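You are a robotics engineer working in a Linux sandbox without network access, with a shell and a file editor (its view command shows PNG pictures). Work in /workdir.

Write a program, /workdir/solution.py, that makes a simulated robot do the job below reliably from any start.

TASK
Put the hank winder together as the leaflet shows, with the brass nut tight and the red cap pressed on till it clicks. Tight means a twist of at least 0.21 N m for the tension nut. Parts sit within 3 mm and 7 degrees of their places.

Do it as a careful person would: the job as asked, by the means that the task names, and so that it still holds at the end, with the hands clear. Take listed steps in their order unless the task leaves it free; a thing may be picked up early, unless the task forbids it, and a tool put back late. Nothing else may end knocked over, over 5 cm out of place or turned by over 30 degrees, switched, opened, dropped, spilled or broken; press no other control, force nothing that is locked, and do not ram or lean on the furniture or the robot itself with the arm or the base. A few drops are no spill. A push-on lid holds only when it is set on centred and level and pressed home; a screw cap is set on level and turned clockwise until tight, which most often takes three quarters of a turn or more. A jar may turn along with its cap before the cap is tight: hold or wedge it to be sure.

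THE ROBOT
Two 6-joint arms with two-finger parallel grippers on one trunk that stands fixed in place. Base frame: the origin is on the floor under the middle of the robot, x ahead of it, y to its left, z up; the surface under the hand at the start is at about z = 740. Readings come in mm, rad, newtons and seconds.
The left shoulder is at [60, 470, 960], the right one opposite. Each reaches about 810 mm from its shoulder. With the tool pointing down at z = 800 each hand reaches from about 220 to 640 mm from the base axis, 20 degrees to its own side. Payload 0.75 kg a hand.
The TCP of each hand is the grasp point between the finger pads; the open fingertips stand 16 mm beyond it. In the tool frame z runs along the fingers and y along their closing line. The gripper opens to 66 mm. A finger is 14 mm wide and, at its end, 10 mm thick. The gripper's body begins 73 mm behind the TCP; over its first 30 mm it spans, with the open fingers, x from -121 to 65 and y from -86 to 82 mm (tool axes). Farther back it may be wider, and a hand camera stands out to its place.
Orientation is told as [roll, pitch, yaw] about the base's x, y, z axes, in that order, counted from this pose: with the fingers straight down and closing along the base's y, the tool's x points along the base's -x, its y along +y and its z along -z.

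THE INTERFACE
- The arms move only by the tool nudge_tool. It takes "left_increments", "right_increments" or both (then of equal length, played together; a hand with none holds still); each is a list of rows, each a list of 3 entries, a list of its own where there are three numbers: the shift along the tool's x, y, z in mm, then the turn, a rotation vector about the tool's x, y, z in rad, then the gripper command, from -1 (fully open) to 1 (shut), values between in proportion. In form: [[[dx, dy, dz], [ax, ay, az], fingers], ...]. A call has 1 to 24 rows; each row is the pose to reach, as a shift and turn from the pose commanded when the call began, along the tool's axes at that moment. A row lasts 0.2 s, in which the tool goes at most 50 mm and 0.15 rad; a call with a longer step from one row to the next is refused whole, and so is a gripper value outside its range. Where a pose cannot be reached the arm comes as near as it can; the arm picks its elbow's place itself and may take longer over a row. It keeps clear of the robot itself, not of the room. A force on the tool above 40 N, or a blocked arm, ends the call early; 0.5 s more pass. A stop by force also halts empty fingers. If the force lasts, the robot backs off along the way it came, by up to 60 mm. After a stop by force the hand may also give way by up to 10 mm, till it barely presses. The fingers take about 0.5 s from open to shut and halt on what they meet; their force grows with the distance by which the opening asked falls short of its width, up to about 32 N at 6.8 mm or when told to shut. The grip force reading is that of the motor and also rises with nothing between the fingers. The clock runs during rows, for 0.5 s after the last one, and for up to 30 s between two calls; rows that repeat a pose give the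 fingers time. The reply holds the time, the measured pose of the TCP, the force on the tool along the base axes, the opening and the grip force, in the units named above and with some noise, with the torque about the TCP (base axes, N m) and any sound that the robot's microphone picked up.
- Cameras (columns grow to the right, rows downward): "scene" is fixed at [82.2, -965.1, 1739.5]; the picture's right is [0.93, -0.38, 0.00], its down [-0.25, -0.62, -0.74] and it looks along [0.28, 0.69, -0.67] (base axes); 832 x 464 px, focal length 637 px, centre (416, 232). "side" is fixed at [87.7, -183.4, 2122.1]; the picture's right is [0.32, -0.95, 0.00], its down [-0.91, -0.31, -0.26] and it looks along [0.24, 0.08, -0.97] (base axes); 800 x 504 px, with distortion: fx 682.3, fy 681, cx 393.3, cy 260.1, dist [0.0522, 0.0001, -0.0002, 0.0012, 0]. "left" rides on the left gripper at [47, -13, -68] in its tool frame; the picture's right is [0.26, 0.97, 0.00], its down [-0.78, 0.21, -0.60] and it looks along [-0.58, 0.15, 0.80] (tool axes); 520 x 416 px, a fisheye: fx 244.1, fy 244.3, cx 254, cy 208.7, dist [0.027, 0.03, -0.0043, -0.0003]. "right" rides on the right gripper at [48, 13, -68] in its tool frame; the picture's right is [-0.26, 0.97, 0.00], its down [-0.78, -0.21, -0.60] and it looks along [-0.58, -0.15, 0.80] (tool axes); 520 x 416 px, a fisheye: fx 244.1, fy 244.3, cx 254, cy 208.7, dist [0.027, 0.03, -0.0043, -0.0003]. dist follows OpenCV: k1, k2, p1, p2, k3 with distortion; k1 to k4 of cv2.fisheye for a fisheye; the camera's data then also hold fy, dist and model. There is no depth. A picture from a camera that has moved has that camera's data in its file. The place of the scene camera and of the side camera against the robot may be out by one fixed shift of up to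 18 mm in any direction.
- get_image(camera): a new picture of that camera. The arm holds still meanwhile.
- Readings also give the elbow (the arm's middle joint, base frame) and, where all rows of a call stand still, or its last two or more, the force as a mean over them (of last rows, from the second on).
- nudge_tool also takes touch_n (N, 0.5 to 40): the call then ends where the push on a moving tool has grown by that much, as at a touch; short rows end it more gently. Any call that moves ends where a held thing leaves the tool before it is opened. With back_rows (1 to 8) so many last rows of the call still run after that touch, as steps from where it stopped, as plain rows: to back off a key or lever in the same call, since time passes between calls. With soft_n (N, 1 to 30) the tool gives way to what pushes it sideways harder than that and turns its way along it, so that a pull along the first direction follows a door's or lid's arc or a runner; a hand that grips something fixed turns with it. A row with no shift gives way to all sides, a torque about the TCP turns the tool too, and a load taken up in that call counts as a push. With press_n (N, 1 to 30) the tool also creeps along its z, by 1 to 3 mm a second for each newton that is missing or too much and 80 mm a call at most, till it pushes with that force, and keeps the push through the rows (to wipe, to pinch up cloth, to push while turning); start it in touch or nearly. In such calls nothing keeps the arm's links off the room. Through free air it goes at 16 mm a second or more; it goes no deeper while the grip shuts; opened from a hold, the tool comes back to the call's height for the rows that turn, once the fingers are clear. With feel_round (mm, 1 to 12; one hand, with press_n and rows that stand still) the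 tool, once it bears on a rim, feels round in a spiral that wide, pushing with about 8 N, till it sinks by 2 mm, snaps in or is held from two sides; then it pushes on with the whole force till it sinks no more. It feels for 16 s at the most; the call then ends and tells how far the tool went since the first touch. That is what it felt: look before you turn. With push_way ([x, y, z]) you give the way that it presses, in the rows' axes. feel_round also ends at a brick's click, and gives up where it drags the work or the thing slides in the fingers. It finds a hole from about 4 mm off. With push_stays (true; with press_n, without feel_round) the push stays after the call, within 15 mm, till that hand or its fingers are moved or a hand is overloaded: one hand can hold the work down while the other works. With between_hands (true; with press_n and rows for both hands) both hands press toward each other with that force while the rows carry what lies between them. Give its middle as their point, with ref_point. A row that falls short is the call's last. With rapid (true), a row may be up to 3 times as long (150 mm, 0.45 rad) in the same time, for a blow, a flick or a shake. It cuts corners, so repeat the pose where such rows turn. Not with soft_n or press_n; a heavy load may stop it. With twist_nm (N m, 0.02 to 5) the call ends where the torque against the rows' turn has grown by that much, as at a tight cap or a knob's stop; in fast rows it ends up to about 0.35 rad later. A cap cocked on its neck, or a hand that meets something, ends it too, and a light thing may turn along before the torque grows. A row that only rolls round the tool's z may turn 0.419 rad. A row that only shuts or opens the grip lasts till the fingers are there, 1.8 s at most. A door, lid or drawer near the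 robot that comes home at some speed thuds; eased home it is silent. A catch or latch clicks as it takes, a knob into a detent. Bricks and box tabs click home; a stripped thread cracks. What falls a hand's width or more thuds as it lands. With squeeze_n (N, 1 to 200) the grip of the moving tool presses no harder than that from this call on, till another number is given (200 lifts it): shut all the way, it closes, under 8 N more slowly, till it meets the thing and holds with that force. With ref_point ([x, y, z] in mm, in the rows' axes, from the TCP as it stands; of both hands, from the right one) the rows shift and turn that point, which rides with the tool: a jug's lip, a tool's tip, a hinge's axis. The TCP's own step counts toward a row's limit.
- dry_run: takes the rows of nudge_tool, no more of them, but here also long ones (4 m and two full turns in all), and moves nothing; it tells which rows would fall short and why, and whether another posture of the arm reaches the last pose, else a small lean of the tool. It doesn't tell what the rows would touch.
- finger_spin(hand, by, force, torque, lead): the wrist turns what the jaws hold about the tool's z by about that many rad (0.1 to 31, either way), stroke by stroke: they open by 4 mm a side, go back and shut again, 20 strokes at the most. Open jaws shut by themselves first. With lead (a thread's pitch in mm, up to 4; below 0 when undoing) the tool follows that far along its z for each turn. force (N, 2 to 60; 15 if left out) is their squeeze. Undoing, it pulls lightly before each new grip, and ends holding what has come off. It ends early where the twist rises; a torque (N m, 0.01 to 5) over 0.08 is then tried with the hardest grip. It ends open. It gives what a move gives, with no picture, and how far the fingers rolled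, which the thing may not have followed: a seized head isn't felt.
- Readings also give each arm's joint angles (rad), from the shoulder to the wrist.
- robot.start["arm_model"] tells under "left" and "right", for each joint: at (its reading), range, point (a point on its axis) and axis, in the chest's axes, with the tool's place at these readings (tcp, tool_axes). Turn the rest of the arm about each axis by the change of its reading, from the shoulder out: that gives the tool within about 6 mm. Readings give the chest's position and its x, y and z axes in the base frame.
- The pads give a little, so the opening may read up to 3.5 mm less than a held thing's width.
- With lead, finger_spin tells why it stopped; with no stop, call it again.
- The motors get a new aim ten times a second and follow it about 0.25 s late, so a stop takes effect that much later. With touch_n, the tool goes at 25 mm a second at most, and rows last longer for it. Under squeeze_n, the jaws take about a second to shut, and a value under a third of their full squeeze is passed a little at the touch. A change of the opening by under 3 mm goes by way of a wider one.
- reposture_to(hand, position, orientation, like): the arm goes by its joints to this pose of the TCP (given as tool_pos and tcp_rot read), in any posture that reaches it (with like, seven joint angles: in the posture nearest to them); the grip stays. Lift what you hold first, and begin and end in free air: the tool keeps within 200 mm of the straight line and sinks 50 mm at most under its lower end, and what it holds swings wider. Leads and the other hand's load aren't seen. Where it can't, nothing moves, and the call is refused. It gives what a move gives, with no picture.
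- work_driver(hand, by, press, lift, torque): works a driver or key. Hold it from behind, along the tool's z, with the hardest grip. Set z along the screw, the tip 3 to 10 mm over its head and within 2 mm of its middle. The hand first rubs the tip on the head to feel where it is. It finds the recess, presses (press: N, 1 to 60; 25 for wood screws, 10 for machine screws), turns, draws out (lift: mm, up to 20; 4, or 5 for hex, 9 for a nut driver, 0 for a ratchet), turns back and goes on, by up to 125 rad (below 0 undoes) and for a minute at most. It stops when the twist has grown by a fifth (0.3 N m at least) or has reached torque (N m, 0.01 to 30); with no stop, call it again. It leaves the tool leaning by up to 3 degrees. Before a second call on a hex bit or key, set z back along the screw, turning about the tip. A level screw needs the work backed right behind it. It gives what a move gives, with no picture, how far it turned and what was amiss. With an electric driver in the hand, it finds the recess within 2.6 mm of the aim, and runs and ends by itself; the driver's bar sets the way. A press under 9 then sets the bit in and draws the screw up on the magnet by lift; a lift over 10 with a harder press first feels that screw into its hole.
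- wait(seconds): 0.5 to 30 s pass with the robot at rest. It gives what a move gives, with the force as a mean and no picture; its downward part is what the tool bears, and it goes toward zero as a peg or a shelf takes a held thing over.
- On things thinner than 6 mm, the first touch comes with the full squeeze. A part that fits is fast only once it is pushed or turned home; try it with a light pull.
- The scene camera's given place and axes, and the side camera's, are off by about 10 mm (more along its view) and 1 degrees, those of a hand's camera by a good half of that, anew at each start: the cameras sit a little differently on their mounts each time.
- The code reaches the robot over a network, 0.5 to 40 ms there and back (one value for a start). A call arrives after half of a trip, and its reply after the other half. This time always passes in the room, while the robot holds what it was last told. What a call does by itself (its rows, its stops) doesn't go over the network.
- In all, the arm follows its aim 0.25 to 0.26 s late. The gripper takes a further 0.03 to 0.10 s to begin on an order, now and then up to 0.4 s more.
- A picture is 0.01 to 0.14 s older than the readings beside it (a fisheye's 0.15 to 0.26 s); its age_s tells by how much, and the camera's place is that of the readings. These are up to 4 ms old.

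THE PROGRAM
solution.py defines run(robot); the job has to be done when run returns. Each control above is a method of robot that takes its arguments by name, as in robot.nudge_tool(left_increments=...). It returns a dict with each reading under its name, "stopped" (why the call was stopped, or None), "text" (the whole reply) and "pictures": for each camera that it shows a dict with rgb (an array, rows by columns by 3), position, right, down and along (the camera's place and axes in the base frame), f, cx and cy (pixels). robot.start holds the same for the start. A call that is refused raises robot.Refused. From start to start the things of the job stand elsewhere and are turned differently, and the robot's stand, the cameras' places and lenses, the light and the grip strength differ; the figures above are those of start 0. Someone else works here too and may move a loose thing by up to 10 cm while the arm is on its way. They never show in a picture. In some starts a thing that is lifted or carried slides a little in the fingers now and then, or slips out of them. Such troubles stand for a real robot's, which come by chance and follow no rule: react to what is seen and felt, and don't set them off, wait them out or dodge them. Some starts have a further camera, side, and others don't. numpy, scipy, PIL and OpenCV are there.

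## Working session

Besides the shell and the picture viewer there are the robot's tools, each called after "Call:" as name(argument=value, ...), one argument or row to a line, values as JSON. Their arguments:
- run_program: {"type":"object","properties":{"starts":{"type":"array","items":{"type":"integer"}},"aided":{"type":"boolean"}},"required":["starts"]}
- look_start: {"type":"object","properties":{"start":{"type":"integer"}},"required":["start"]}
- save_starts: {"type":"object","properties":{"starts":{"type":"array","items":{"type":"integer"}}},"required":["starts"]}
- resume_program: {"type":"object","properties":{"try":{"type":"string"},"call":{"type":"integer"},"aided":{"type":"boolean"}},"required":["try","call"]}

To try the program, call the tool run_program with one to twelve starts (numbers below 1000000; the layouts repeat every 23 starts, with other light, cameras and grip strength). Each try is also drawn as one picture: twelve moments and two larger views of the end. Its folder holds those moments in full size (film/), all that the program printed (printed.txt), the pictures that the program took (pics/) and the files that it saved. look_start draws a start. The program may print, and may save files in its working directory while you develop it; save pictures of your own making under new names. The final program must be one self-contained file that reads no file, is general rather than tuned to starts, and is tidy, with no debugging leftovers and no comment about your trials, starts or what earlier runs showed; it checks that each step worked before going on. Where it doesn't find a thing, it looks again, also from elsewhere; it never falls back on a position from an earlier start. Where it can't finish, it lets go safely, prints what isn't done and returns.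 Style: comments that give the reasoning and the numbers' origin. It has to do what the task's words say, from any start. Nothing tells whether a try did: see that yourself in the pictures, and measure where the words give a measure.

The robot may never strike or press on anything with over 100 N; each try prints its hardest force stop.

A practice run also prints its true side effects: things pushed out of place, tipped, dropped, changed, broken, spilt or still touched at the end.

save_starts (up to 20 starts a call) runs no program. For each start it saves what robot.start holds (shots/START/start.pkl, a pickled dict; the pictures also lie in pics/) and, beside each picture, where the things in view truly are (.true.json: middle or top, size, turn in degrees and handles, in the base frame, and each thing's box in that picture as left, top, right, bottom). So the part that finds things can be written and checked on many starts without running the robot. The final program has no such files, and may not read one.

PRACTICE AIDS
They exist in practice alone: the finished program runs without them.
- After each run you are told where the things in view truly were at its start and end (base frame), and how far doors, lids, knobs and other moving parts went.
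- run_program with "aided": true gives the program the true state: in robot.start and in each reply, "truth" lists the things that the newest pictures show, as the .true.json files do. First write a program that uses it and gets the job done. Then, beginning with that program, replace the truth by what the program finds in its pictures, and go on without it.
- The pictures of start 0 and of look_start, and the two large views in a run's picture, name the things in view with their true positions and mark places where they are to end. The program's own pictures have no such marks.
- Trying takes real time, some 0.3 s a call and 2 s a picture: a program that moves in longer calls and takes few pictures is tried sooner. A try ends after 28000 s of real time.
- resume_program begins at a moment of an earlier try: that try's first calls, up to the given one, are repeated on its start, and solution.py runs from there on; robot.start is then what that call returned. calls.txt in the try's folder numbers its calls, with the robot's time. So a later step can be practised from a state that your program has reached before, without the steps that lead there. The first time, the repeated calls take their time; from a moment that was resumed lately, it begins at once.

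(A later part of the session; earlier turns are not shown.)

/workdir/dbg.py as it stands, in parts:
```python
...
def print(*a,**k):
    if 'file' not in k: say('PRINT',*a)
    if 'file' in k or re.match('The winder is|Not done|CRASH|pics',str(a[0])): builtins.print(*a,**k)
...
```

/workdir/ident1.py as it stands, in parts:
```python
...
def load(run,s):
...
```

Call:
run_program(
  starts=[100,101,104,107,108,111,112,117,120,121,122,113],
  aided=true,
)

```text
start 100: the program ran to its end; ended at 1249 s after 769 calls; force stops 0; side effects: none; picture: runs/026_start100/film.png
truly, at the start (base frame, mm): cork drag washer middle [614.0, -80.0, 754.0], turned 45.0 degrees; feed spool middle [657.0, 97.0, 760.0], turned -153.0 degrees; tension cone middle [341.0, 18.0, 757.0], turned -18.0 degrees; line guide middle [560.0, -130.0, 782.0], turned -90.0 degrees; arm bush middle [437.0, -108.0, 763.0], turned 148.0 degrees; winding arm middle [431.0, 79.0, 762.0], turned 101.0 degrees; hank peg middle [336.0, 142.0, 782.0], turned -171.0 degrees; hank peg middle [473.0, -35.0, 782.0], turned -96.0 degrees; tension nut middle [320.0, -75.0, 753.0], turned 8.0 degrees; spindle cap middle [308.0, -33.0, 751.0], turned 92.0 degrees; winder base middle [460.0, -365.0, 787.0], turned -90.0 degrees; winder parts board middle [470.0, -5.0, 752.0], turned -90.0 degrees; yellow beaded hook middle [377.0, -658.0, 756.0], turned -82.0 degrees; blue beaded hook middle [462.0, -676.0, 756.0], turned -96.0 degrees; red beaded hook middle [559.0, -662.0, 756.0], turned -76.0 degrees; winder leaflet middle [800.0, -213.0, 873.0], turned -99.0 degrees
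truly, at the end (base frame, mm): cork drag washer middle [459.0, -250.0, 760.0], turned -87.0 degrees; feed spool middle [460.0, -250.0, 786.0], turned 97.0 degrees; tension cone middle [460.0, -250.0, 814.0], turned 127.0 degrees; line guide middle [460.0, -313.0, 787.0], turned -90.0 degrees; arm bush middle [460.0, -430.0, 768.0], turned 114.0 degrees; winding arm middle [460.0, -430.0, 790.0], turned 91.0 degrees; hank peg middle [461.0, -495.0, 816.0], turned 106.0 degrees; hank peg middle [459.0, -365.0, 816.0], turned -134.0 degrees; tension nut middle [460.0, -250.0, 831.0], turned 49.0 degrees; spindle cap middle [460.0, -430.0, 808.0], turned 68.0 degrees; yellow beaded hook middle [377.0, -658.0, 756.0], turned -82.0 degrees; winder base middle [460.0, -365.0, 787.0], turned -90.0 degrees; blue beaded hook middle [462.0, -676.0, 756.0], turned -96.0 degrees; yellow rig braid middle [390.0, -763.0, 750.0]; red beaded hook middle [559.0, -662.0, 756.0], turned -76.0 degrees
The winder is put together.
pics 84 cpu 39 mem 299 fitted 10

start 101: the program ran to its end; ended at 1543 s after 968 calls; force stops 1, the hardest at 40 N; side effects: none; picture: runs/026_start101/film.png
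truly, at the start (base frame, mm): cork drag washer middle [314.0, 118.0, 751.0], turned 62.0 degrees; feed spool middle [422.0, 364.0, 769.0], turned 101.0 degrees; tension cone middle [694.0, 241.0, 748.0], turned 111.0 degrees; line guide middle [560.0, 70.0, 782.0], turned -90.0 degrees; arm bush middle [517.0, 125.0, 763.0], turned -161.0 degrees; winding arm middle [430.0, 186.0, 762.0], turned 95.0 degrees; hank peg middle [506.0, 380.0, 773.0], turned -113.0 degrees; hank peg middle [592.0, 112.0, 782.0], turned 6.0 degrees; tension nut middle [305.0, 203.0, 755.0], turned 97.0 degrees; spindle cap middle [586.0, 386.0, 751.0], turned 176.0 degrees; winder base middle [460.0, -165.0, 787.0], turned -90.0 degrees; winder parts board middle [470.0, 195.0, 752.0], turned -90.0 degrees
truly, at the end (base frame, mm): cork drag washer middle [459.0, -50.0, 760.0], turned 21.0 degrees; feed spool middle [460.0, -50.0, 786.0], turned -88.0 degrees; tension cone middle [459.0, -50.0, 814.0], turned 79.0 degrees; line guide middle [459.0, -113.0, 787.0], turned -90.0 degrees; arm bush middle [460.0, -229.0, 768.0], turned 148.0 degrees; winding arm middle [460.0, -230.0, 790.0], turned -91.0 degrees; hank peg middle [461.0, -164.0, 816.0], turned -164.0 degrees; hank peg middle [459.0, -295.0, 816.0], turned -51.0 degrees; tension nut middle [459.0, -50.0, 831.0], turned -107.0 degrees; spindle cap middle [460.0, -230.0, 808.0], turned 34.0 degrees; yellow beaded hook middle [377.0, -458.0, 756.0], turned -82.0 degrees; yellow rig braid middle [391.0, -563.0, 750.0]; blue beaded hook middle [462.0, -475.0, 756.0], turned -96.0 degrees; yellow lead weight middle [396.0, -647.0, 757.0], turned -104.0 degrees; blue rig braid middle [471.0, -578.0, 750.0]; rig parts board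 middle [470.0, -575.0, 747.0], turned -90.0 degrees
The winder is put together.
pics 100 cpu 54 mem 297 fitted 10

start 104: the program ran to its end; ended at 1190 s after 734 calls; force stops 0; side effects: none; picture: runs/026_start104/film.png
truly, at the start (base frame, mm): cork drag washer middle [423.0, -17.0, 755.0], turned -105.0 degrees; feed spool middle [615.0, 253.0, 769.0], turned -25.0 degrees; tension cone middle [559.0, -121.0, 748.0], turned 15.0 degrees; line guide middle [585.0, -28.0, 782.0], turned -87.0 degrees; arm bush middle [585.0, 79.0, 763.0], turned -153.0 degrees; winding arm middle [303.0, -27.0, 748.0], turned -91.0 degrees; hank peg middle [387.0, 241.0, 782.0], turned -166.0 degrees; hank peg middle [497.0, -11.0, 782.0], turned -79.0 degrees; tension nut middle [415.0, 80.0, 758.0], turned 103.0 degrees; spindle cap middle [311.0, 227.0, 749.0], turned -61.0 degrees; winder base middle [460.0, -265.0, 787.0], turned -90.0 degrees; winder parts board middle [490.0, 93.0, 752.0], turned -87.0 degrees
truly, at the end (base frame, mm): cork drag washer middle [460.0, -150.0, 760.0], turned 110.0 degrees; feed spool middle [460.0, -150.0, 786.0], turned 176.0 degrees; tension cone middle [460.0, -150.0, 814.0], turned 114.0 degrees; line guide middle [460.0, -213.0, 787.0], turned -90.0 degrees; arm bush middle [459.0, -330.0, 768.0], turned 158.0 degrees; winding arm middle [460.0, -330.0, 790.0], turned -89.0 degrees; hank peg middle [461.0, -395.0, 816.0], turned 128.0 degrees; hank peg middle [459.0, -265.0, 816.0], turned -127.0 degrees; tension nut middle [460.0, -150.0, 831.0], turned 46.0 degrees; spindle cap middle [460.0, -330.0, 808.0], turned -124.0 degrees; yellow beaded hook middle [377.0, -558.0, 756.0], turned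 -82.0 degrees; blue beaded hook middle [462.0, -576.0, 756.0], turned -96.0 degrees; yellow rig braid middle [390.0, -663.0, 750.0]; winder base middle [460.0, -265.0, 787.0], turned -90.0 degrees; blue rig braid middle [470.0, -678.0, 750.0]; rig parts board middle [470.0, -675.0, 747.0], turned -90.0 degrees
The winder is put together.
pics 81 cpu 35 mem 300 fitted 10

start 107: the program ran to its end; ended at 1213 s after 736 calls; force stops 0; side effects: none; picture: runs/026_start107/film.png
truly, at the start (base frame, mm): cork drag washer middle [502.0, -153.0, 746.0], turned -49.0 degrees; feed spool middle [566.0, 204.0, 760.0], turned 40.0 degrees; tension cone middle [345.0, 198.0, 757.0], turned 99.0 degrees; line guide middle [483.0, -76.0, 782.0], turned -90.0 degrees; arm bush middle [341.0, -53.0, 763.0], turned 6.0 degrees; winding arm middle [432.0, 113.0, 761.0], turned 71.0 degrees; hank peg middle [338.0, 111.0, 782.0], turned -92.0 degrees; hank peg middle [285.0, -111.0, 782.0], turned -166.0 degrees; tension nut middle [619.0, -112.0, 749.0], turned 48.0 degrees; spindle cap middle [510.0, 50.0, 758.0], turned 169.0 degrees; winder parts board middle [392.0, 48.0, 752.0], turned -90.0 degrees; winder base middle [410.0, -315.0, 787.0], turned -90.0 degrees
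truly, at the end (base frame, mm): cork drag washer middle [409.0, -200.0, 760.0], turned -83.0 degrees; feed spool middle [408.0, -200.0, 786.0], turned -50.0 degrees; tension cone middle [408.0, -200.0, 814.0], turned 126.0 degrees; line guide middle [409.0, -263.0, 787.0], turned -89.0 degrees; arm bush middle [409.0, -380.0, 768.0], turned -28.0 degrees; winding arm middle [410.0, -380.0, 790.0], turned -90.0 degrees; hank peg middle [410.0, -445.0, 816.0], turned -103.0 degrees; hank peg middle [409.0, -315.0, 816.0], turned 165.0 degrees; tension nut middle [409.0, -200.0, 831.0], turned 43.0 degrees; spindle cap middle [410.0, -380.0, 808.0], turned 121.0 degrees; yellow beaded hook middle [327.0, -608.0, 756.0], turned -82.0 degrees; blue beaded hook middle [413.0, -626.0, 756.0], turned -96.0 degrees; winder base middle [409.0, -315.0, 787.0], turned -90.0 degrees; yellow rig braid middle [341.0, -713.0, 750.0]; red beaded hook middle [509.0, -612.0, 756.0], turned -76.0 degrees; blue rig braid middle [421.0, -728.0, 750.0]
The winder is put together.
pics 85 cpu 38 mem 303 fitted 10

start 108: the program ran to its end; ended at 1438 s after 869 calls; force stops 0; side effects: none; picture: runs/026_start108/film.png
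truly, at the start (base frame, mm): cork drag washer middle [391.0, -135.0, 754.0], turned 39.0 degrees; feed spool middle [629.0, 194.0, 769.0], turned 134.0 degrees; tension cone middle [349.0, 205.0, 748.0], turned -85.0 degrees; line guide middle [616.0, -91.0, 782.0], turned -91.0 degrees; arm bush middle [399.0, 70.0, 763.0], turned -55.0 degrees; winding arm middle [575.0, -3.0, 757.0], turned -86.0 degrees; hank peg middle [402.0, 247.0, 773.0], turned 59.0 degrees; hank peg middle [342.0, 5.0, 773.0], turned -34.0 degrees; tension nut middle [651.0, -133.0, 758.0], turned -173.0 degrees; spindle cap middle [487.0, 201.0, 758.0], turned -59.0 degrees; winder base middle [510.0, -315.0, 787.0], turned -90.0 degrees; winder parts board middle [529.0, 36.0, 752.0], turned -91.0 degrees
truly, at the end (base frame, mm): cork drag washer middle [509.0, -200.0, 760.0], turned -34.0 degrees; feed spool middle [510.0, -200.0, 786.0], turned -43.0 degrees; tension cone middle [510.0, -200.0, 814.0], turned 94.0 degrees; line guide middle [510.0, -263.0, 787.0], turned 90.0 degrees; arm bush middle [510.0, -380.0, 768.0], turned 61.0 degrees; winding arm middle [510.0, -379.0, 790.0], turned -89.0 degrees; hank peg middle [508.0, -315.0, 816.0], turned 76.0 degrees; hank peg middle [512.0, -444.0, 816.0], turned -104.0 degrees; tension nut middle [510.0, -200.0, 831.0], turned -140.0 degrees; spindle cap middle [510.0, -380.0, 808.0], turned -107.0 degrees; yellow beaded hook middle [427.0, -608.0, 756.0], turned -82.0 degrees; blue beaded hook middle [513.0, -625.0, 756.0], turned -96.0 degrees; winder base middle [510.0, -315.0, 787.0], turned -90.0 degrees; yellow rig braid middle [441.0, -713.0, 750.0]; blue rig braid middle [521.0, -728.0, 750.0]; rig parts board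 middle [520.0, -725.0, 747.0], turned -90.0 degrees
The winder is put together.
pics 97 cpu 46 mem 328 fitted 10

start 111: the program ran to its end; ended at 1377 s after 865 calls; force stops 0; side effects: none; picture: runs/026_start111/film.png
truly, at the start (base frame, mm): cork drag washer middle [520.0, -17.0, 752.0], turned -112.0 degrees; feed spool middle [640.0, 296.0, 760.0], turned 12.0 degrees; tension cone middle [373.0, 89.0, 757.0], turned -53.0 degrees; line guide middle [495.0, 37.0, 782.0], turned -88.0 degrees; arm bush middle [289.0, 3.0, 763.0], turned 130.0 degrees; winding arm middle [387.0, 236.0, 765.0], turned 90.0 degrees; hank peg middle [276.0, 337.0, 773.0], turned -162.0 degrees; hank peg middle [594.0, 202.0, 773.0], turned -15.0 degrees; tension nut middle [608.0, 78.0, 749.0], turned 84.0 degrees; spindle cap middle [336.0, -68.0, 749.0], turned -178.0 degrees; winder base middle [410.0, -215.0, 787.0], turned -90.0 degrees; winder parts board middle [400.0, 159.0, 752.0], turned -88.0 degrees
truly, at the end (base frame, mm): cork drag washer middle [410.0, -100.0, 760.0], turned 176.0 degrees; feed spool middle [410.0, -100.0, 786.0], turned 134.0 degrees; tension cone middle [410.0, -100.0, 814.0], turned -37.0 degrees; line guide middle [410.0, -163.0, 787.0], turned -90.0 degrees; arm bush middle [410.0, -280.0, 768.0], turned 101.0 degrees; winding arm middle [410.0, -280.0, 790.0], turned 91.0 degrees; hank peg middle [411.0, -346.0, 816.0], turned 166.0 degrees; hank peg middle [409.0, -216.0, 816.0], turned -103.0 degrees; tension nut middle [410.0, -100.0, 831.0], turned 92.0 degrees; spindle cap middle [410.0, -280.0, 808.0], turned 156.0 degrees; yellow beaded hook middle [327.0, -508.0, 756.0], turned -82.0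 degrees; blue beaded hook middle [412.0, -526.0, 756.0], turned -96.0 degrees; yellow rig braid middle [340.0, -613.0, 750.0]; blue rig braid middle [420.0, -628.0, 750.0]; rig parts board middle [420.0, -625.0, 747.0], turned -90.0 degrees; red beaded hook middle [509.0, -512.0, 756.0], turned -76.0 degrees
The winder is put together.
pics 92 cpu 48 mem 296 fitted 10

start 112: the program ran to its end; ended at 1714 s after 1053 calls; force stops 1, the hardest at 40 N; side effects: none; picture: runs/026_start112/film.png
truly, at the start (base frame, mm): cork drag washer middle [306.0, 146.0, 746.0], turned -57.0 degrees; feed spool middle [410.0, 281.0, 766.0], turned 170.0 degrees; tension cone middle [544.0, 21.0, 757.0], turned -136.0 degrees; line guide middle [560.0, -30.0, 782.0], turned -90.0 degrees; arm bush middle [426.0, 186.0, 763.0], turned -94.0 degrees; winding arm middle [624.0, 255.0, 756.0], turned -170.0 degrees; hank peg middle [462.0, 80.0, 782.0], turned 81.0 degrees; hank peg middle [639.0, 185.0, 773.0], turned -71.0 degrees; tension nut middle [311.0, 246.0, 749.0], turned 40.0 degrees; spindle cap middle [608.0, 47.0, 758.0], turned 30.0 degrees; winder parts board middle [470.0, 95.0, 752.0], turned -90.0 degrees; winder base middle [460.0, -265.0, 787.0], turned -90.0 degrees
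truly, at the end (base frame, mm): cork drag washer middle [460.0, -150.0, 760.0], turned -76.0 degrees; feed spool middle [460.0, -150.0, 786.0], turned 98.0 degrees; tension cone middle [460.0, -150.0, 814.0], turned -49.0 degrees; line guide middle [460.0, -213.0, 787.0], turned -90.0 degrees; arm bush middle [460.0, -330.0, 768.0], turned -146.0 degrees; winding arm middle [460.0, -330.0, 790.0], turned 90.0 degrees; hank peg middle [459.0, -394.0, 816.0], turned 56.0 degrees; hank peg middle [460.0, -264.0, 816.0], turned -134.0 degrees; tension nut middle [460.0, -150.0, 831.0], turned -63.0 degrees; spindle cap middle [460.0, -330.0, 808.0], turned -58.0 degrees; yellow beaded hook middle [377.0, -558.0, 756.0], turned -82.0 degrees; blue beaded hook middle [462.0, -576.0, 756.0], turned -96.0 degrees; yellow rig braid middle [390.0, -663.0, 750.0]; winder base middle [460.0, -265.0, 787.0], turned -90.0 degrees; blue rig braid middle [470.0, -678.0, 750.0]; rig parts board middle [470.0, -675.0, 747.0], turned -90.0 degrees
The winder is put together.
pics 122 cpu 55 mem 294 fitted 10

start 117: the program ran to its end; ended at 1186 s after 749 calls; force stops 0; side effects: none; picture: runs/026_start117/film.png
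truly, at the start (base frame, mm): cork drag washer middle [344.0, -1.0, 754.0], turned -108.0 degrees; feed spool middle [572.0, 161.0, 769.0], turned 95.0 degrees; tension cone middle [611.0, -104.0, 748.0], turned 69.0 degrees; line guide middle [576.0, -24.0, 782.0], turned -92.0 degrees; arm bush middle [358.0, 130.0, 763.0], turned -2.0 degrees; winding arm middle [480.0, 143.0, 765.0], turned -92.0 degrees; hank peg middle [531.0, 49.0, 782.0], turned -140.0 degrees; hank peg middle [390.0, 286.0, 773.0], turned 73.0 degrees; tension nut middle [418.0, 55.0, 758.0], turned -78.0 degrees; spindle cap middle [497.0, -48.0, 758.0], turned -54.0 degrees; winder parts board middle [489.0, 103.0, 752.0], turned -92.0 degrees; winder base middle [460.0, -265.0, 787.0], turned -90.0 degrees
truly, at the end (base frame, mm): cork drag washer middle [459.0, -150.0, 760.0], turned -70.0 degrees; feed spool middle [458.0, -150.0, 786.0], turned -49.0 degrees; tension cone middle [459.0, -150.0, 814.0], turned -16.0 degrees; line guide middle [459.0, -213.0, 787.0], turned -90.0 degrees; arm bush middle [459.0, -330.0, 768.0], turned -61.0 degrees; winding arm middle [459.0, -330.0, 790.0], turned -90.0 degrees; hank peg middle [459.0, -265.0, 816.0], turned -135.0 degrees; hank peg middle [460.0, -395.0, 816.0], turned -2.0 degrees; tension nut middle [458.0, -150.0, 831.0], turned -101.0 degrees; spindle cap middle [459.0, -330.0, 808.0], turned -98.0 degrees; yellow beaded hook middle [377.0, -558.0, 756.0], turned -82.0 degrees; blue beaded hook middle [462.0, -576.0, 756.0], turned -96.0 degrees; yellow rig braid middle [390.0, -663.0, 750.0]; winder base middle [459.0, -265.0, 787.0], turned -90.0 degrees; rig parts board middle [470.0, -675.0, 747.0], turned -90.0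 degrees; red beaded hook middle [559.0, -562.0, 756.0], turned -76.0 degrees
The winder is put together.
pics 82 cpu 42 mem 295 fitted 10

start 120: the program ran to its end; ended at 1388 s after 827 calls; force stops 0; side effects: none; picture: runs/026_start120/film.png
truly, at the start (base frame, mm): cork drag washer middle [307.0, 87.0, 746.0], turned 119.0 degrees; feed spool middle [530.0, -12.0, 769.0], turned 110.0 degrees; tension cone middle [411.0, 199.0, 748.0], turned 39.0 degrees; line guide middle [560.0, -130.0, 782.0], turned -90.0 degrees; arm bush middle [299.0, -119.0, 753.0], turned -84.0 degrees; winding arm middle [460.0, 35.0, 765.0], turned -90.0 degrees; hank peg middle [352.0, -72.0, 782.0], turned 6.0 degrees; hank peg middle [620.0, 86.0, 773.0], turned 80.0 degrees; tension nut middle [480.0, -97.0, 758.0], turned -139.0 degrees; spindle cap middle [405.0, -196.0, 751.0], turned -179.0 degrees; winder base middle [460.0, -365.0, 787.0], turned -90.0 degrees; winder leaflet middle [831.0, -285.0, 873.0], turned -88.0 degrees; winder parts board middle [470.0, -5.0, 752.0], turned -90.0 degrees; red beaded hook middle [559.0, -662.0, 756.0], turned -76.0 degrees; blue beaded hook middle [462.0, -676.0, 756.0], turned -96.0 degrees; yellow beaded hook middle [377.0, -658.0, 756.0], turned -82.0 degrees
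truly, at the end (base frame, mm): cork drag washer middle [459.0, -250.0, 760.0], turned -11.0 degrees; feed spool middle [459.0, -250.0, 786.0], turned -95.0 degrees; tension cone middle [459.0, -250.0, 814.0], turned -129.0 degrees; line guide middle [460.0, -313.0, 787.0], turned -89.0 degrees; arm bush middle [459.0, -430.0, 768.0], turned -117.0 degrees; winding arm middle [460.0, -430.0, 790.0], turned 90.0 degrees; hank peg middle [459.0, -495.0, 816.0], turned -47.0 degrees; hank peg middle [460.0, -365.0, 816.0], turned 9.0 degrees; tension nut middle [459.0, -250.0, 831.0], turned 172.0 degrees; spindle cap middle [460.0, -430.0, 808.0], turned 88.0 degrees; yellow beaded hook middle [377.0, -658.0, 756.0], turned -82.0 degrees; winder base middle [460.0, -365.0, 787.0], turned -90.0 degrees; blue beaded hook middle [462.0, -676.0, 756.0], turned -96.0 degrees; yellow rig braid middle [390.0, -763.0, 750.0]; red beaded hook middle [559.0, -662.0, 756.0], turned -76.0 degrees
The winder is put together.
pics 91 cpu 50 mem 230 fitted 10

start 121: the program ran to its end; ended at 1365 s after 839 calls; force stops 0; side effects: none; picture: runs/026_start121/film.png
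truly, at the start (base frame, mm): cork drag washer middle [547.0, -62.0, 755.0], turned -98.0 degrees; feed spool middle [686.0, 106.0, 765.0], turned -2.0 degrees; tension cone middle [361.0, 275.0, 748.0], turned -154.0 degrees; line guide middle [610.0, -30.0, 782.0], turned -90.0 degrees; arm bush middle [546.0, 45.0, 763.0], turned -45.0 degrees; winding arm middle [523.0, 125.0, 757.0], turned -169.0 degrees; hank peg middle [579.0, 198.0, 782.0], turned 67.0 degrees; hank peg middle [471.0, 202.0, 782.0], turned 86.0 degrees; tension nut middle [459.0, 55.0, 758.0], turned 154.0 degrees; spindle cap middle [390.0, -89.0, 751.0], turned -3.0 degrees; winder parts board middle [520.0, 95.0, 752.0], turned -90.0 degrees; winder base middle [510.0, -265.0, 787.0], turned -90.0 degrees
truly, at the end (base frame, mm): cork drag washer middle [509.0, -150.0, 760.0], turned -101.0 degrees; feed spool middle [510.0, -150.0, 786.0], turned -168.0 degrees; tension cone middle [510.0, -150.0, 814.0], turned -109.0 degrees; line guide middle [510.0, -213.0, 787.0], turned -90.0 degrees; arm bush middle [510.0, -330.0, 768.0], turned -93.0 degrees; winding arm middle [510.0, -329.0, 790.0], turned 91.0 degrees; hank peg middle [509.0, -264.0, 817.0], turned 14.0 degrees; hank peg middle [512.0, -394.0, 816.0], turned 79.0 degrees; tension nut middle [510.0, -150.0, 831.0], turned 112.0 degrees; spindle cap middle [510.0, -330.0, 808.0], turned -39.0 degrees; yellow beaded hook middle [427.0, -558.0, 756.0], turned -82.0 degrees; blue beaded hook middle [513.0, -575.0, 756.0], turned -96.0 degrees; yellow rig braid middle [441.0, -663.0, 750.0]; winder base middle [510.0, -265.0, 787.0], turned -90.0 degrees; blue rig braid middle [521.0, -678.0, 750.0]; yellow lead weight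 middle [446.0, -747.0, 757.0], turned -104.0 degrees
The winder is put together.
pics 94 cpu 47 mem 300 fitted 10

start 122: the program ran to its end; ended at 1242 s after 765 calls; force stops 0; side effects: none; picture: runs/026_start122/film.png
truly, at the start (base frame, mm): cork drag washer middle [362.0, -99.0, 746.0], turned -136.0 degrees; feed spool middle [459.0, 263.0, 769.0], turned -100.0 degrees; tension cone middle [619.0, 126.0, 754.0], turned -134.0 degrees; line guide middle [560.0, -30.0, 782.0], turned -90.0 degrees; arm bush middle [314.0, 4.0, 754.0], turned -10.0 degrees; winding arm middle [572.0, 20.0, 757.0], turned -180.0 degrees; hank peg middle [566.0, 261.0, 782.0], turned 149.0 degrees; hank peg middle [298.0, -57.0, 773.0], turned 148.0 degrees; tension nut middle [510.0, 78.0, 758.0], turned -60.0 degrees; spindle cap middle [303.0, 59.0, 749.0], turned -149.0 degrees; winder base middle [460.0, -265.0, 787.0], turned -90.0 degrees; winder parts board middle [470.0, 95.0, 752.0], turned -90.0 degrees
truly, at the end (base frame, mm): cork drag washer middle [460.0, -150.0, 760.0], turned -22.0 degrees; feed spool middle [460.0, -151.0, 786.0], turned 6.0 degrees; tension cone middle [460.0, -150.0, 814.0], turned -107.0 degrees; line guide middle [460.0, -213.0, 787.0], turned -89.0 degrees; arm bush middle [460.0, -330.0, 768.0], turned 16.0 degrees; winding arm middle [460.0, -330.0, 790.0], turned 90.0 degrees; hank peg middle [460.0, -265.0, 816.0], turned 75.0 degrees; hank peg middle [460.0, -395.0, 816.0], turned 102.0 degrees; tension nut middle [460.0, -150.0, 831.0], turned -138.0 degrees; spindle cap middle [460.0, -330.0, 808.0], turned -148.0 degrees; yellow beaded hook middle [377.0, -558.0, 756.0], turned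 -82.0 degrees; blue beaded hook middle [462.0, -576.0, 756.0], turned -96.0 degrees; yellow rig braid middle [390.0, -663.0, 750.0]; winder base middle [460.0, -265.0, 787.0], turned -90.0 degrees; blue rig braid middle [470.0, -678.0, 750.0]; rig parts board middle [470.0, -675.0, 747.0], turned -90.0 degrees
The winder is put together.
pics 86 cpu 40 mem 302 fitted 10

start 113: the program ran to its end; ended at 2361 s after 1248 calls; force stops 0; side effects: winder peg1 on the floor; picture: runs/026_start113/film.png
truly, at the start (base frame, mm): cork drag washer middle [399.0, -28.0, 755.0], turned -90.0 degrees; feed spool middle [359.0, 280.0, 766.0], turned -62.0 degrees; tension cone middle [433.0, 271.0, 755.0], turned 172.0 degrees; line guide middle [560.0, -30.0, 782.0], turned -90.0 degrees; arm bush middle [396.0, 68.0, 763.0], turned -173.0 degrees; winding arm middle [637.0, 51.0, 748.0], turned -96.0 degrees; hank peg middle [381.0, -73.0, 782.0], turned -175.0 degrees; hank peg middle [379.0, -117.0, 773.0], turned 92.0 degrees; tension nut middle [321.0, 169.0, 753.0], turned -91.0 degrees; spindle cap middle [307.0, -158.0, 749.0], turned 32.0 degrees; winder parts board middle [470.0, 95.0, 752.0], turned -90.0 degrees; winder base middle [460.0, -265.0, 787.0], turned -90.0 degrees
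truly, at the end (base frame, mm): cork drag washer middle [460.0, -150.0, 760.0], turned -97.0 degrees; feed spool middle [460.0, -150.0, 786.0], turned 42.0 degrees; tension cone middle [460.0, -150.0, 814.0], turned 137.0 degrees; line guide middle [460.0, -213.0, 787.0], turned -91.0 degrees; arm bush middle [460.0, -330.0, 768.0], turned -168.0 degrees; winding arm middle [460.0, -330.0, 790.0], turned 91.0 degrees; hank peg middle [459.0, -265.0, 816.0], turned -123.0 degrees; hank peg middle [526.0, 289.0, 9.0], turned 140.0 degrees; tension nut middle [460.0, -150.0, 831.0], turned 136.0 degrees; spindle cap middle [460.0, -330.0, 808.0], turned 3.0 degrees; yellow beaded hook middle [377.0, -558.0, 756.0], turned -82.0 degrees; blue beaded hook middle [462.0, -576.0, 756.0], turned -96.0 degrees; yellow rig braid middle [390.0, -663.0, 750.0]; winder base middle [460.0, -265.0, 787.0], turned -90.0 degrees; blue rig braid middle [470.0, -678.0, 750.0]; rig parts board middle [470.0, -675.0, 747.0], turned -90.0 degrees
Not done: the peg could not be found. Not on the winder: peg.
pics 212 cpu 129 mem 669 fitted 9
```

```bash
cd /workdir; grep -E 'PRINT|DRAG|UNSEEN|NOT SEEN|DOUBT|NONE|FINGERTIPS|heard: (pop|thud)|force' runs/026_*/say.txt | grep -v 'put together' | grep -v 'PRINT pics' | cut -c9-190; cat t49.py; python t49.py 026_start113 peg | cut -c1-200 | head -40
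```

```text
_start100/say.txt:642 1059 ! r heard: pop
_start100/say.txt:681 1105 FINGERTIPS True
_start101/say.txt:364 645 ! r  7 : the force on the tool passed its limit at 40 N 
_start101/say.txt:601 973 PRINT The winding arm: the fingers closed to 30.4 mm, not to its 28 mm.
_start108/say.txt:303 534 PRINT The nut: it is not between the fingers.
_start108/say.txt:559 964 PRINT The winding arm: not where it was: winding arm.
_start108/say.txt:754 1274 ! r heard: pop
_start108/say.txt:793 1320 FINGERTIPS True
_start111/say.txt:279 480 PRINT The nut: the fingers are held up.
_start112/say.txt:230 418 ! r  7 : the force on the tool passed its limit at 40 N 
_start112/say.txt:671 1154 PRINT The bush: not where it was: bush.
_start113/say.txt:303 567 PRINT The nut: not where it was: peg.
_start113/say.txt:545 981 DRAG True
_start113/say.txt:666 1170 PRINT The peg: not where it was: peg.
_start113/say.txt:682 1198 PRINT The peg: it is not between the fingers.
_start113/say.txt:828 1462 PRINT The peg: not where it was: peg.
_start113/say.txt:855 1510 ! r heard: thud, thud, thud
_start113/say.txt:979 1770 search 139 ['peg NONE']
_start113/say.txt:979 1770 PRINT The peg: not where it was: peg.
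_start113/say.txt:1104 2040 search 173 ['peg NONE']
_start113/say.txt:1116 2070 on winder 176 peg NONE
_start113/say.txt:1236 2330 search 209 ['peg NONE']
_start113/say.txt:1246 2349 on winder 212 peg NONE
_start113/say.txt:1246 2349 PRINT Not done: the peg could not be found. Not on the winder: peg.
_start120/say.txt:524 868 PRINT The winding arm: it is not between the fingers.
_start120/say.txt:551 923 PRINT The winding arm: the fingers closed to 30.2 mm, not to its 28 mm.
import pickle,sys,numpy as np
run,name=sys.argv[1:3]; L=pickle.load(open(f'runs/{run}/log.pkl','rb'))[0]; last=None
for i,d in enumerate(L):
    t=sorted((tuple(x['centre']),x['tilt']) for x in d['truth'] or [] if name in x['name'])
    if t and t!=last: print(i,d['call'],t); last=t
0 4 [((379.0, -117.0, 773.0), 0), ((381.0, -73.0, 782.0), 0)]
20 95 [((379.0, -117.0, 773.0), 0), ((380.0, -73.0, 782.0), 0)]
27 168 [((379.0, -117.0, 773.0), 0), ((381.0, -73.0, 782.0), 0)]
34 241 [((367.0, -107.0, 749.0), 87), ((388.0, -134.0, 749.0), 87)]
69 600 [((367.0, -109.0, 749.0), 87), ((388.0, -134.0, 749.0), 87)]
80 687 [((376.0, -113.0, 749.0), 87), ((392.0, -135.0, 749.0), 87)]
90 734 [((375.0, -1.0, 774.0), 89), ((396.0, -137.0, 749.0), 87)]
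91 746 [((377.0, -3.0, 758.0), 87), ((396.0, -137.0, 749.0), 87)]
93 765 [((336.0, -34.0, 803.0), 1), ((396.0, -137.0, 749.0), 87)]
94 778 [((338.0, -31.0, 782.0), 0), ((396.0, -137.0, 749.0), 87)]
96 797 [((396.0, -137.0, 749.0), 87), ((462.0, -264.0, 857.0), 1)]
97 813 [((396.0, -137.0, 749.0), 87), ((459.0, -265.0, 817.0), 1)]
98 818 [((396.0, -137.0, 749.0), 87), ((459.0, -265.0, 816.0), 0)]
104 847 [((336.0, 16.0, 781.0), 94), ((459.0, -265.0, 816.0), 0)]
105 858 [((459.0, -265.0, 816.0), 0), ((526.0, 289.0, 9.0), 87)]
```

```bash
cd /workdir && grep -E 'MOVE|PRINT|DRAG|!|search|survey' runs/026_start113/say.txt | cut -c1-190 | head -50
```

```text
77 190 survey 19 leaflet [744.8 -95.6 740. ] missing []
83 212 MOVE 19 cork washer [400.  -28.1 755. ] tilt 0 r lean 5 z 8 cost 0.7 final
125 274 MOVE 23 spool [360.6 279.3 767.1] tilt 14 l lean -10 z 20 cost 2.6 relay tilt 0
154 325 MOVE 26 spool [416.6 -15.8 769.4] tilt 0 r lean -5 z 20 cost 0.1 final
200 390 MOVE 30 cone [434.5 270.8 755.9] tilt 25 l lean -5 z 8 cost 2.8 relay tilt 0
229 442 MOVE 33 cone [344.1  16.6 757.3] tilt 0 r lean -0 z 6 cost 0.0 final
270 504 MOVE 37 nut [322.6 169.2 753.7] tilt 45 l lean 10 z 11 cost 2.6 relay tilt 0
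303 567 search 42 ['peg [ 388.8 -133.8  750.3] tilt 90']
303 567 PRINT The nut: not where it was: peg.
309 578 MOVE 43 nut [347.6   7.8 758.6] tilt 0 r lean -0 z 11 cost 0.0 final
411 767 MOVE 50 line guide [560.8 -30.6 774.9] tilt 0 r lean 40 z 30 cost 4.0 relay tilt 0
439 812 MOVE 53 line guide [353.9 -39.  775. ] tilt 0 r lean -0 z 30 cost 0.0 final
484 875 MOVE 58 bush [396.9  68.  763.1] tilt 0 r lean -15 z 13 cost 1.4 final
545 981 DRAG True
552 994 search 65 ['winding arm [634.5 193.  748.4] tilt 0']
556 1005 MOVE 65 winding arm [634.2 193.5 748.7] tilt 0 l lean 15 z 12 cost 15.3 relay tilt 0
586 1061 MOVE 68 winding arm [401.2  16.6 757. ] tilt 0 r lean -10 z 7 cost 0.5 final
627 1118 MOVE 72 red cap [ 308.2 -158.2  749.8] tilt 0 r lean -0 z 8 cost 0.0 final
650 1146 ! r heard: snap
666 1170 search 78 ['peg [ 368.  -109.   749.6] tilt 87']
666 1170 PRINT The peg: not where it was: peg.
674 1188 MOVE 79 peg [ 368.  -109.1  749.7] tilt 86 r lean 85 z 50 cost 27.1 relay tilt 90
682 1198 ! r  4 : the held thing left the tool
682 1198 PRINT The peg: it is not between the fingers.
694 1220 search 83 ['peg [ 375.3 -130.2  773.4] tilt 164']
718 1285 search 89 ['peg [ 375.2 -120.   749.5] tilt 91']
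723 1300 MOVE 89 peg [ 377.  -113.5  749.3] tilt 87 l lean -105 z 23 cost 24.8 relay tilt 90
752 1350 MOVE 92 peg [378.3  -3.6 758.7] tilt 86 r lean 45 z 23 cost 4.7 relay tilt 0
782 1396 MOVE 95 peg [339.2 -31.8 782.6] tilt 0 r lean -0 z 23 cost 0.0 final
828 1462 search 102 ['peg [ 396.1 -137.6  749.9] tilt 84']
828 1462 PRINT The peg: not where it was: peg.
836 1480 MOVE 103 peg [ 396.2 -137.7  750.2] tilt 85 r lean 80 z 50 cost 22.0 relay tilt 90
855 1510 ! r heard: thud, thud, thud
979 1770 search 139 ['peg NONE']
979 1770 PRINT The peg: not where it was: peg.
1104 2040 search 173 ['peg NONE']
1236 2330 search 209 ['peg NONE']
1246 2349 PRINT Not done: the peg could not be found. Not on the winder: peg.
1248 2361 PRINT pics 212 cpu 129 mem 669 fitted 9
```

```bash
cd /workdir && awk '$1>=165 && $1<=262' runs/026_start113/say.txt | cut -c1-170; cat tr.sh; ./tr.sh 026_start113 168 241 150 | awk 'NR%1==0' | cut -c1-150 | head -80
```

```text
165 340 took w 54.8
168 345  inhand 27 [-0.6  0.4 -2.7] tilt -1.4 
180 357   lower enter 2.5 from [ 0.8 -0.4 13.9] to [0.3 0.5 0.8] F 5
180 357  enter True calls 12 fr [1.1 1.2 0.8 0.6 0.9 0.6]
185 365   lower insert 12 from [ 0.   0.  53.4] to [ 0.2 -0.4 -0.9] F 5
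188 368   lower insert 3 from [ 0.4 -0.4  3.8] to [ 0.3 -0.2  0.9] F 8
190 369  inhand 28 [0.1 0.3 0. ] tilt -0.1 err [0.3 0.1 0.8]
190 369  held 28 [0.3 0.1 0.8] 
195 376 SEEN spool 29 
200 390 MOVE 30 cone [434.5 270.8 755.9] tilt 25 l lean -5 z 8 cost 2.8 relay tilt 0
207 400  miss [ 1.2 -0.3  0.7]
209 404 took w 34.2
213 416  inhand 31 [-1.1  0.3  1.2] tilt -0.9 
218 421   lower set_down 2.5 from [1.  0.9 8. ] to [-0.8  0.6  1. ] F 5
229 442 MOVE 33 cone [344.1  16.6 757.3] tilt 0 r lean -0 z 6 cost 0.0 final
236 451  miss [ 0.  -0.6 -1.4]
238 455 took w 33.8
241 460  inhand 34 [-1.   0.3 -1. ] tilt -1.3 
253 473   lower enter 2.5 from [-0.3 -0.2 13.6] to [0.3 0.1 0.1] F -3
253 473  enter True calls 12 fr [1.3 1.1 0.7 0.8 1.  0.7]
255 476   lower insert 12 from [ 0.   0.  12.7] to [ 0.8  0.1 -0.5] F 7
257 478   lower insert 3 from [-0.  -0.1  0.7] to [0.5 0.2 0.6] F 6
259 479  inhand 35 [ 0.3  0.1 -0.7] tilt 0.4 err [0.6 0.2 1.2]
259 479  held 35 [0.6 0.2 1.2] 
#!/bin/bash
awk -v a=$2 -v b=$3 '$1+0>=a && $1+0<=b' runs/$1/trace.txt | sed 's/  */ /g; s/\[ /[/g; s/ \]/]/g; s/; the commanded pose is now the measured one//g; s/(the readings[^)]*)//' | cut -c1-${4:-200}
169 346.6 r 6 [458.7 -149.8 877.2] F [-13.8 -9.3 0.1] w 54.8 q [0.68 0.59 1.32 -0.01 1.17 0.01] 
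170 347.5 r 2 [459. -148.7 869.5] F [-10.3 -6. 1.1] w 54.8 q [0.68 0.6 1.32 0. 1.16 0.] 
171 348.4 r 2 [458.9 -149.9 867.9] F [-15.7 -12.9 -1.6] w 54.8 q [0.68 0.61 1.32 -0.01 1.16 0.] 
172 349.4 r 2 [459.1 -148.7 867.7] F [-8.1 -6.4 1.4] w 54.8 q [0.68 0.61 1.32 -0. 1.16 -0.] 
173 350.3 r 2 [459.9 -149.6 867.5] F [-4.7 -2.8 0.4] w 54.8 q [0.68 0.61 1.32 -0.01 1.16 0.01] 
174 351.2 r 2 [459.9 -149.6 867.4] F [-5.9 -4.3 -0.5] w 54.8 q [0.68 0.61 1.32 -0.01 1.16 0.01] 
175 352.2 r 2 [459.8 -147.7 866.9] F [-0.4 1.7 5.3] w 54.8 q [0.68 0.61 1.32 0. 1.15 -0.01] 
176 353.1 r 2 [459.2 -148.3 863.] F [-1.1 -1.3 3.3] w 54.8 q [0.68 0.62 1.32 0. 1.15 -0.01] 
177 354.1 r 2 [459.1 -148.5 862.] F [-3.3 -5.1 4.8] w 54.8 q [0.68 0.62 1.32 0. 1.15 -0.01] 
178 355.0 r 2 [459.5 -149.2 858.7] F [-6.7 -6.7 2.8] w 54.8 q [0.68 0.62 1.32 -0. 1.15 -0.01] 
179 355.9 r 2 [459.7 -148.6 856.5] F [2.4 -1.5 5.1] w 54.8 q [0.68 0.63 1.32 -0. 1.14 -0.01] 
180 356.9 r 2 [459.7 -148.7 854.3] F [-0.5 -2.2 5.1] w 54.8 q [0.68 0.63 1.32 -0. 1.14 -0.01] 
181 358.8 r 7 [459.3 -149.7 842.3] F [6.3 2.6 5.1] w 54.8 q [0.68 0.64 1.36 0. 1.08 -0.01] 
182 360.5 r 6 [459.5 -149.7 831.2] F [0. -2.2 4.9] w 54.8 q [0.68 0.65 1.37 -0. 1.05 -0.01] 
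183 362.0 r 5 [459.2 -149.2 821.4] F [6. 2.7 5.3] w 54.8 q [0.68 0.67 1.38 -0. 1.03 -0.] 
184 363.8 r 6 [459.1 -149.1 809.5] F [1.9 -0.3 4.9] w 54.8 q [0.68 0.69 1.38 -0. 1.01 -0.] 
185 365.3 r 5 [459.4 -149.2 799.9] F [3.6 0.7 4.9] w 54.8 q [0.68 0.71 1.39 -0. 0.98 -0.] 
186 366.2 r 2 [459.5 -149.2 797.6] F [4.5 0.6 5.5] w 54.8 q [0.68 0.71 1.39 -0. 0.98 -0.] 
187 367.2 r 2 [459.3 -149.1 794.9] F [4.1 -0.1 7.2] w 54.8 q [0.68 0.72 1.39 -0. 0.97 -0.] 
188 368.1 r 2 [459.4 -149. 794.7] F [2.9 -1.7 8.4] w 54.8 q [0.68 0.72 1.39 -0. 0.97 -0.] 
189 369.1 r 0 {'seconds': 0.5} [459.4 -149.1 794.7] F [1.7 -1.8 8.5] w 54.8 q [0.68 0.72 1.39 -0. 0.97 -0.] 
191 371.2 r 3 [457.7 -147.7 793.] F [0.1 -0.5 5.3] w 66.1 q [0.68 0.72 1.39 0.01 0.97 -0.] 
192 373.5 r 9 [458.5 -148.4 848.3] F [-0.8 1.2 -10.2] w 66.1 q [0.68 0.63 1.36 0.01 1.09 -0.01] 
193 374.7 r 3 [458.8 -148.3 848.9] F [-0.2 0.8 -9.9] w 66.1 q [0.68 0.63 1.36 0.01 1.09 -0.01] 
194 375.7 r 0 {'seconds': 0.5} [459.3 -148.2 849.4] F [0.3 1.6 -8.8] w 66.1 q [0.68 0.62 1.36 0.01 1.09 -0.01] 
196 380.6 r 19 [279.8 -469.3 1033.3] F [4.7 2. -7.3] w 66.1 q [0.01 -0.47 2.11 -0.01 1.49 0.04] 
197 385.9 l 24 [396.8 315.1 891.1] F [-12.4 4.7 0.8] w 66.1 q [0.28 0.15 2. 0.36 0.95 1.2] 
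198 389.4 l 15 [431.2 275.4 807.2] F [4.7 0.4 6.3] w 66.1 q [0.32 0.44 1.92 0.53 0.74 1.48] 
199 390.5 r 0 {'seconds': 0.5} [279.9 -469.4 1035.3] F [5.2 0.8 -2.] w 66.1 q [0.01 -0.47 2.1 -0.01 1.49 0.04] 
201 392.6 l 6 [431.1 273.8 788.5] F [-10.3 4.9 5.2] w 50.3 q [0.33 0.49 1.91 0.53 0.72 1.47] 
202 393.5 l 2 [431.4 275.1 787.8] F [-9.8 3.7 5.2] w 50.3 q [0.33 0.49 1.91 0.52 0.72 1.48] 
203 395.4 l 7 [432.3 275.6 779.9] F [3.7 -1.9 5.7] w 50.3 q [0.33 0.5 1.92 0.54 0.68 1.45] 
204 397.2 l 6 [432.8 276.5 772.] F [-8.7 2.9 5.8] w 50.3 q [0.33 0.53 1.92 0.55 0.67 1.44] 
205 398.1 l 2 [431.4 275.6 769.3] F [-11.1 4.5 6.1] w 50.3 q [0.33 0.53 1.92 0.55 0.67 1.44] 
206 399.0 l 2 [432.1 274.9 767.9] F [-7.2 3.8 6.1] w 50.3 q [0.33 0.54 1.92 0.56 0.66 1.43] 
207 400.0 l 2 [432.3 274.8 766.] F [-5. 2.2 5.5] w 50.3 q [0.33 0.54 1.92 0.56 0.65 1.42] 
208 401.6 l 3 {'squeeze_n': 200} [432.3 274.9 765.4] F [-7.4 2. 5.1] w 34.2 q [0.33 0.54 1.92 0.56 0.66 1.42] 
209 404.3 l 11 [432.2 275.8 795.7] F [-2. -1.6 -10.5] w 34.2 q [0.33 0.47 1.91 0.52 0.73 1.48] 
210 409.7 l 24 [378.8 154.6 864.6] F [-12.9 10.3 -0.6] w 34.2 q [0.7 0.4 1.71 0.21 0.96 0.84] 
211 415.0 l 24 [344.1 18.3 791.3] F [1.7 -1.6 5.1] w 34.0 q [1.01 0.78 1.27 -0.01 1.01 -0.07] 
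212 416.1 r 0 {'seconds': 0.5} [279.6 -469.8 1036.8] F [3.7 0.7 -0.5] w 66.1 q [0.01 -0.47 2.1 -0.01 1.49 0.04] 
214 417.7 l 5 [345.6 20.6 778.1] F [-10.9 17.5 3.6] w 34.0 q [1. 0.81 1.27 0. 1. -0.07] 
215 418.6 l 2 [344.5 19. 775.4] F [-10.3 18.4 2.7] w 34.0 q [1.01 0.82 1.26 0. 1. -0.07] 
216 419.5 l 2 [343.9 19.8 774.] F [-8.6 13.6 2.1] w 34.0 q [1.01 0.82 1.26 -0. 1.01 -0.07] 
217 420.5 l 2 [343.7 20.2 771.6] F [-7.5 12.9 3.6] w 34.0 q [1.01 0.83 1.26 -0. 1.01 -0.07] 
218 421.4 l 2 [343.8 20.2 771.1] F [-5.5 6.8 5.2] w 34.0 q [1.01 0.83 1.26 -0. 1. -0.07] 
219 422.5 l 3 [344.1 21.1 770.3] F [0.5 0.1 3.5] w 49.8 q [1.01 0.83 1.26 -0.01 1. -0.07] 
220 424.7 l 8 [344.4 21.3 804.8] F [0.2 -2.8 -8.] w 49.8 q [1. 0.77 1.24 -0. 1.08 -0.07] 
221 426.4 l 3 [345.1 21.5 807.4] F [-2.3 3.7 -7.7] w 66.0 q [1. 0.77 1.24 -0.01 1.09 -0.07] 
222 427.4 r 0 {'seconds': 0.5} [279.6 -469.7 1037.4] F [3. -0.8 0.3] w 66.1 q [0.01 -0.48 2.1 -0.01 1.49 0.04] 
224 433.2 l 24 [276.5 462.5 1026.3] F [1. -0.4 -9.3] w 66.0 q [0.03 -0.46 2.13 0. 1.48 -0.02] 
225 434.2 l 2 [278.1 472.9 1026.9] F [-10.3 -1.2 -8.2] w 66.0 q [-0. -0.45 2.12 -0.01 1.49 -0.03] 
226 439.5 r 24 [337.8 12.4 834.7] F [-2.1 -5.5 3.3] w 66.1 q [1.05 0.88 0.93 -0.02 1.36 0.07] 
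227 440.9 r 4 [345.9 19. 805.1] F [2.1 4.6 6.3] w 66.1 q [1.04 0.94 0.92 -0.01 1.27 0.06] 
228 441.9 r 0 {'seconds': 0.5} [345.8 18.8 804.6] F [2.1 3.9 6.4] w 66.1 q [1.04 0.94 0.92 -0.01 1.27 0.06] 
230 443.9 r 6 [342.4 18.7 789.5] F [3.3 4.3 5.4] w 50.2 q [1.05 0.95 0.95 -0.01 1.24 0.07] 
231 445.4 r 5 [342.1 18.9 782.4] F [-3.9 -9.4 3.9] w 50.2 q [1.05 0.97 0.94 -0.02 1.23 0.07] 
232 447.2 r 6 [341. 16.7 769.3] F [-7.8 -13.5 2.8] w 50.2 q [1.05 0.98 0.95 -0.02 1.21 0.07] 
233 448.1 r 2 [341.5 17.6 772.8] F [11.1 18.2 -8.5] w 50.2 q [1.05 0.98 0.96 -0.02 1.21 0.07] 
234 449.0 r 2 [342. 17.5 769.6] F [3.7 7.1 4.4] w 50.2 q [1.05 0.98 0.97 -0.02 1.19 0.07] 
235 450.0 r 2 [342.1 17.7 767.8] F [-7.3 -9.6 4.6] w 50.2 q [1.05 0.98 0.97 -0.02 1.19 0.07] 
236 450.9 r 2 [342.1 17.4 764.3] F [-4.5 -7.4 5.5] w 50.2 q [1.05 0.99 0.97 -0.02 1.18 0.07] 
237 452.5 r 3 {'squeeze_n': 200} [343. 17.7 764.5] F [-0.6 -1.3 6.7] w 33.8 q [1.05 0.99 0.96 -0.02 1.18 0.07] 
238 454.7 r 8 [342.5 17.5 791.5] F [-0.6 0.5 -8.2] w 33.8 q [1.05 0.95 0.95 -0.02 1.24 0.07] 
239 459.0 r 19 [458.9 -147.6 876.1] F [19.4 16.1 -2.6] w 33.8 q [0.68 0.64 1.24 -0.01 1.26 0.01] 
240 460.1 r 0 {'seconds': 0.5} [458.9 -147.7 876.2] F [18.3 15.7 -2.3] w 33.8 q [0.68 0.64 1.24 -0.01 1.26 0.01] 
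```

```bash
cd /workdir && python - <<'E'
import pickle,numpy as np
L=pickle.load(open('runs/026_start113/log.pkl','rb'))[0]
for i in range(25,38):
    d=L[i]; print(i,d['call'],d['side'],d['load'] and d['load'][0],[(x['name'][-5:],x['centre'],x['tilt']) for x in d['truth'] or [] if any(k in x['name'] for k in('peg','winder parts','spool'))])
E
cat t50.py
```

```text
25 148 left None [('spool', [415.0, -16.0, 769.0], 0), ('k peg', [380.0, -73.0, 782.0], 0), ('k peg', [379.0, -117.0, 773.0], 0), ('board', [470.0, 95.0, 752.0], 0)]
26 154 right None [('spool', [415.0, -16.0, 769.0], 0), ('k peg', [380.0, -73.0, 782.0], 0), ('k peg', [379.0, -117.0, 773.0], 0), ('board', [470.0, 95.0, 752.0], 0)]
27 168 right spool [('spool', [459.0, -149.0, 882.0], 0), ('k peg', [381.0, -73.0, 782.0], 0), ('k peg', [379.0, -117.0, 773.0], 0), ('board', [470.0, 95.0, 752.0], 0)]
28 190 right spool [('spool', [460.0, -150.0, 786.0], 1), ('k peg', [381.0, -73.0, 782.0], 0), ('k peg', [379.0, -117.0, 773.0], 0), ('board', [470.0, 95.0, 752.0], 0)]
29 195 right None [('spool', [460.0, -150.0, 786.0], 0), ('k peg', [381.0, -73.0, 782.0], 0), ('k peg', [379.0, -117.0, 773.0], 0), ('board', [470.0, 95.0, 752.0], 0)]
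30 200 left None [('spool', [460.0, -150.0, 786.0], 0), ('k peg', [381.0, -73.0, 782.0], 0), ('k peg', [379.0, -117.0, 773.0], 0), ('board', [470.0, 95.0, 752.0], 0)]
31 213 left cone [('spool', [460.0, -150.0, 786.0], 0), ('k peg', [381.0, -73.0, 782.0], 0), ('k peg', [379.0, -117.0, 773.0], 0), ('board', [470.0, 95.0, 752.0], 0)]
32 223 left None [('spool', [460.0, -150.0, 786.0], 0), ('k peg', [381.0, -73.0, 782.0], 0), ('k peg', [379.0, -117.0, 773.0], 0), ('board', [470.0, 95.0, 752.0], 0)]
33 229 right None [('spool', [460.0, -150.0, 786.0], 0), ('k peg', [381.0, -73.0, 782.0], 0), ('k peg', [379.0, -117.0, 773.0], 0), ('board', [470.0, 95.0, 752.0], 0)]
34 241 right cone [('spool', [460.0, -150.0, 786.0], 0), ('k peg', [367.0, -107.0, 749.0], 87), ('k peg', [388.0, -134.0, 749.0], 87), ('board', [469.0, 96.0, 752.0], 0)]
35 259 right cone [('spool', [460.0, -150.0, 786.0], 0), ('k peg', [367.0, -107.0, 749.0], 87), ('k peg', [388.0, -134.0, 749.0], 87), ('board', [469.0, 96.0, 752.0], 0)]
36 264 right None [('spool', [460.0, -150.0, 786.0], 0), ('k peg', [367.0, -107.0, 749.0], 87), ('k peg', [388.0, -134.0, 749.0], 87), ('board', [469.0, 96.0, 752.0], 0)]
37 270 left None [('spool', [460.0, -150.0, 786.0], 0), ('k peg', [367.0, -107.0, 749.0], 87), ('k peg', [388.0, -134.0, 749.0], 87), ('board', [469.0, 96.0, 752.0], 0)]
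from off import *
import re
from scipy.spatial import cKDTree
run=sys.argv[1]; a,b,n,pi=map(int,sys.argv[2:6]); V,cal,hs=loadat(run); cal.state=V[n].after; P=V[n].parts[pi][0]; sh=Room(cal).parts[pi].shape; print(P[:3,3]); tree=cKDTree(apply(P,sh.solid))
SG=np.array([-1,1,1,-1,1,-1]); print(V[n].q)
for l in open(f'runs/{run}/trace.txt'):
    w=l.split()
    if a<=int(w[0])<=b:
        h=hs['left' if w[2]=='l' else 'right']; pos,_,q=[np.array(x.split(),float) for x in re.findall(r'\[([^\]]*)\]',l)[:3]]; wd=float(re.search(r' w ([\d.]+)',l)[1])
        # joints are printed in the robot's convention; use the logged view's offset
        q=q*SG if w[2]=="l" else q; T=h.tool_at(q); T[:3,3]+=pos-place_of(forward(h.side,q))
        d1,i=tree.query(apply(T,gripper_fingers(round(wd)))); d2,_=tree.query(apply(T,BODY))
        print(w[0],pos,(pos-place_of(forward(h.side,q))).round(),'fingers %.1f at'%d1.min(),gripper_fingers(round(wd))[d1.argmin()],'body %.1f'%d2.min(),BODY[d2.argmin()])
cv2.imwrite('v/a.png',np.hstack([V[k].raw[...,::-1] for k in (n,n+1)]))
```

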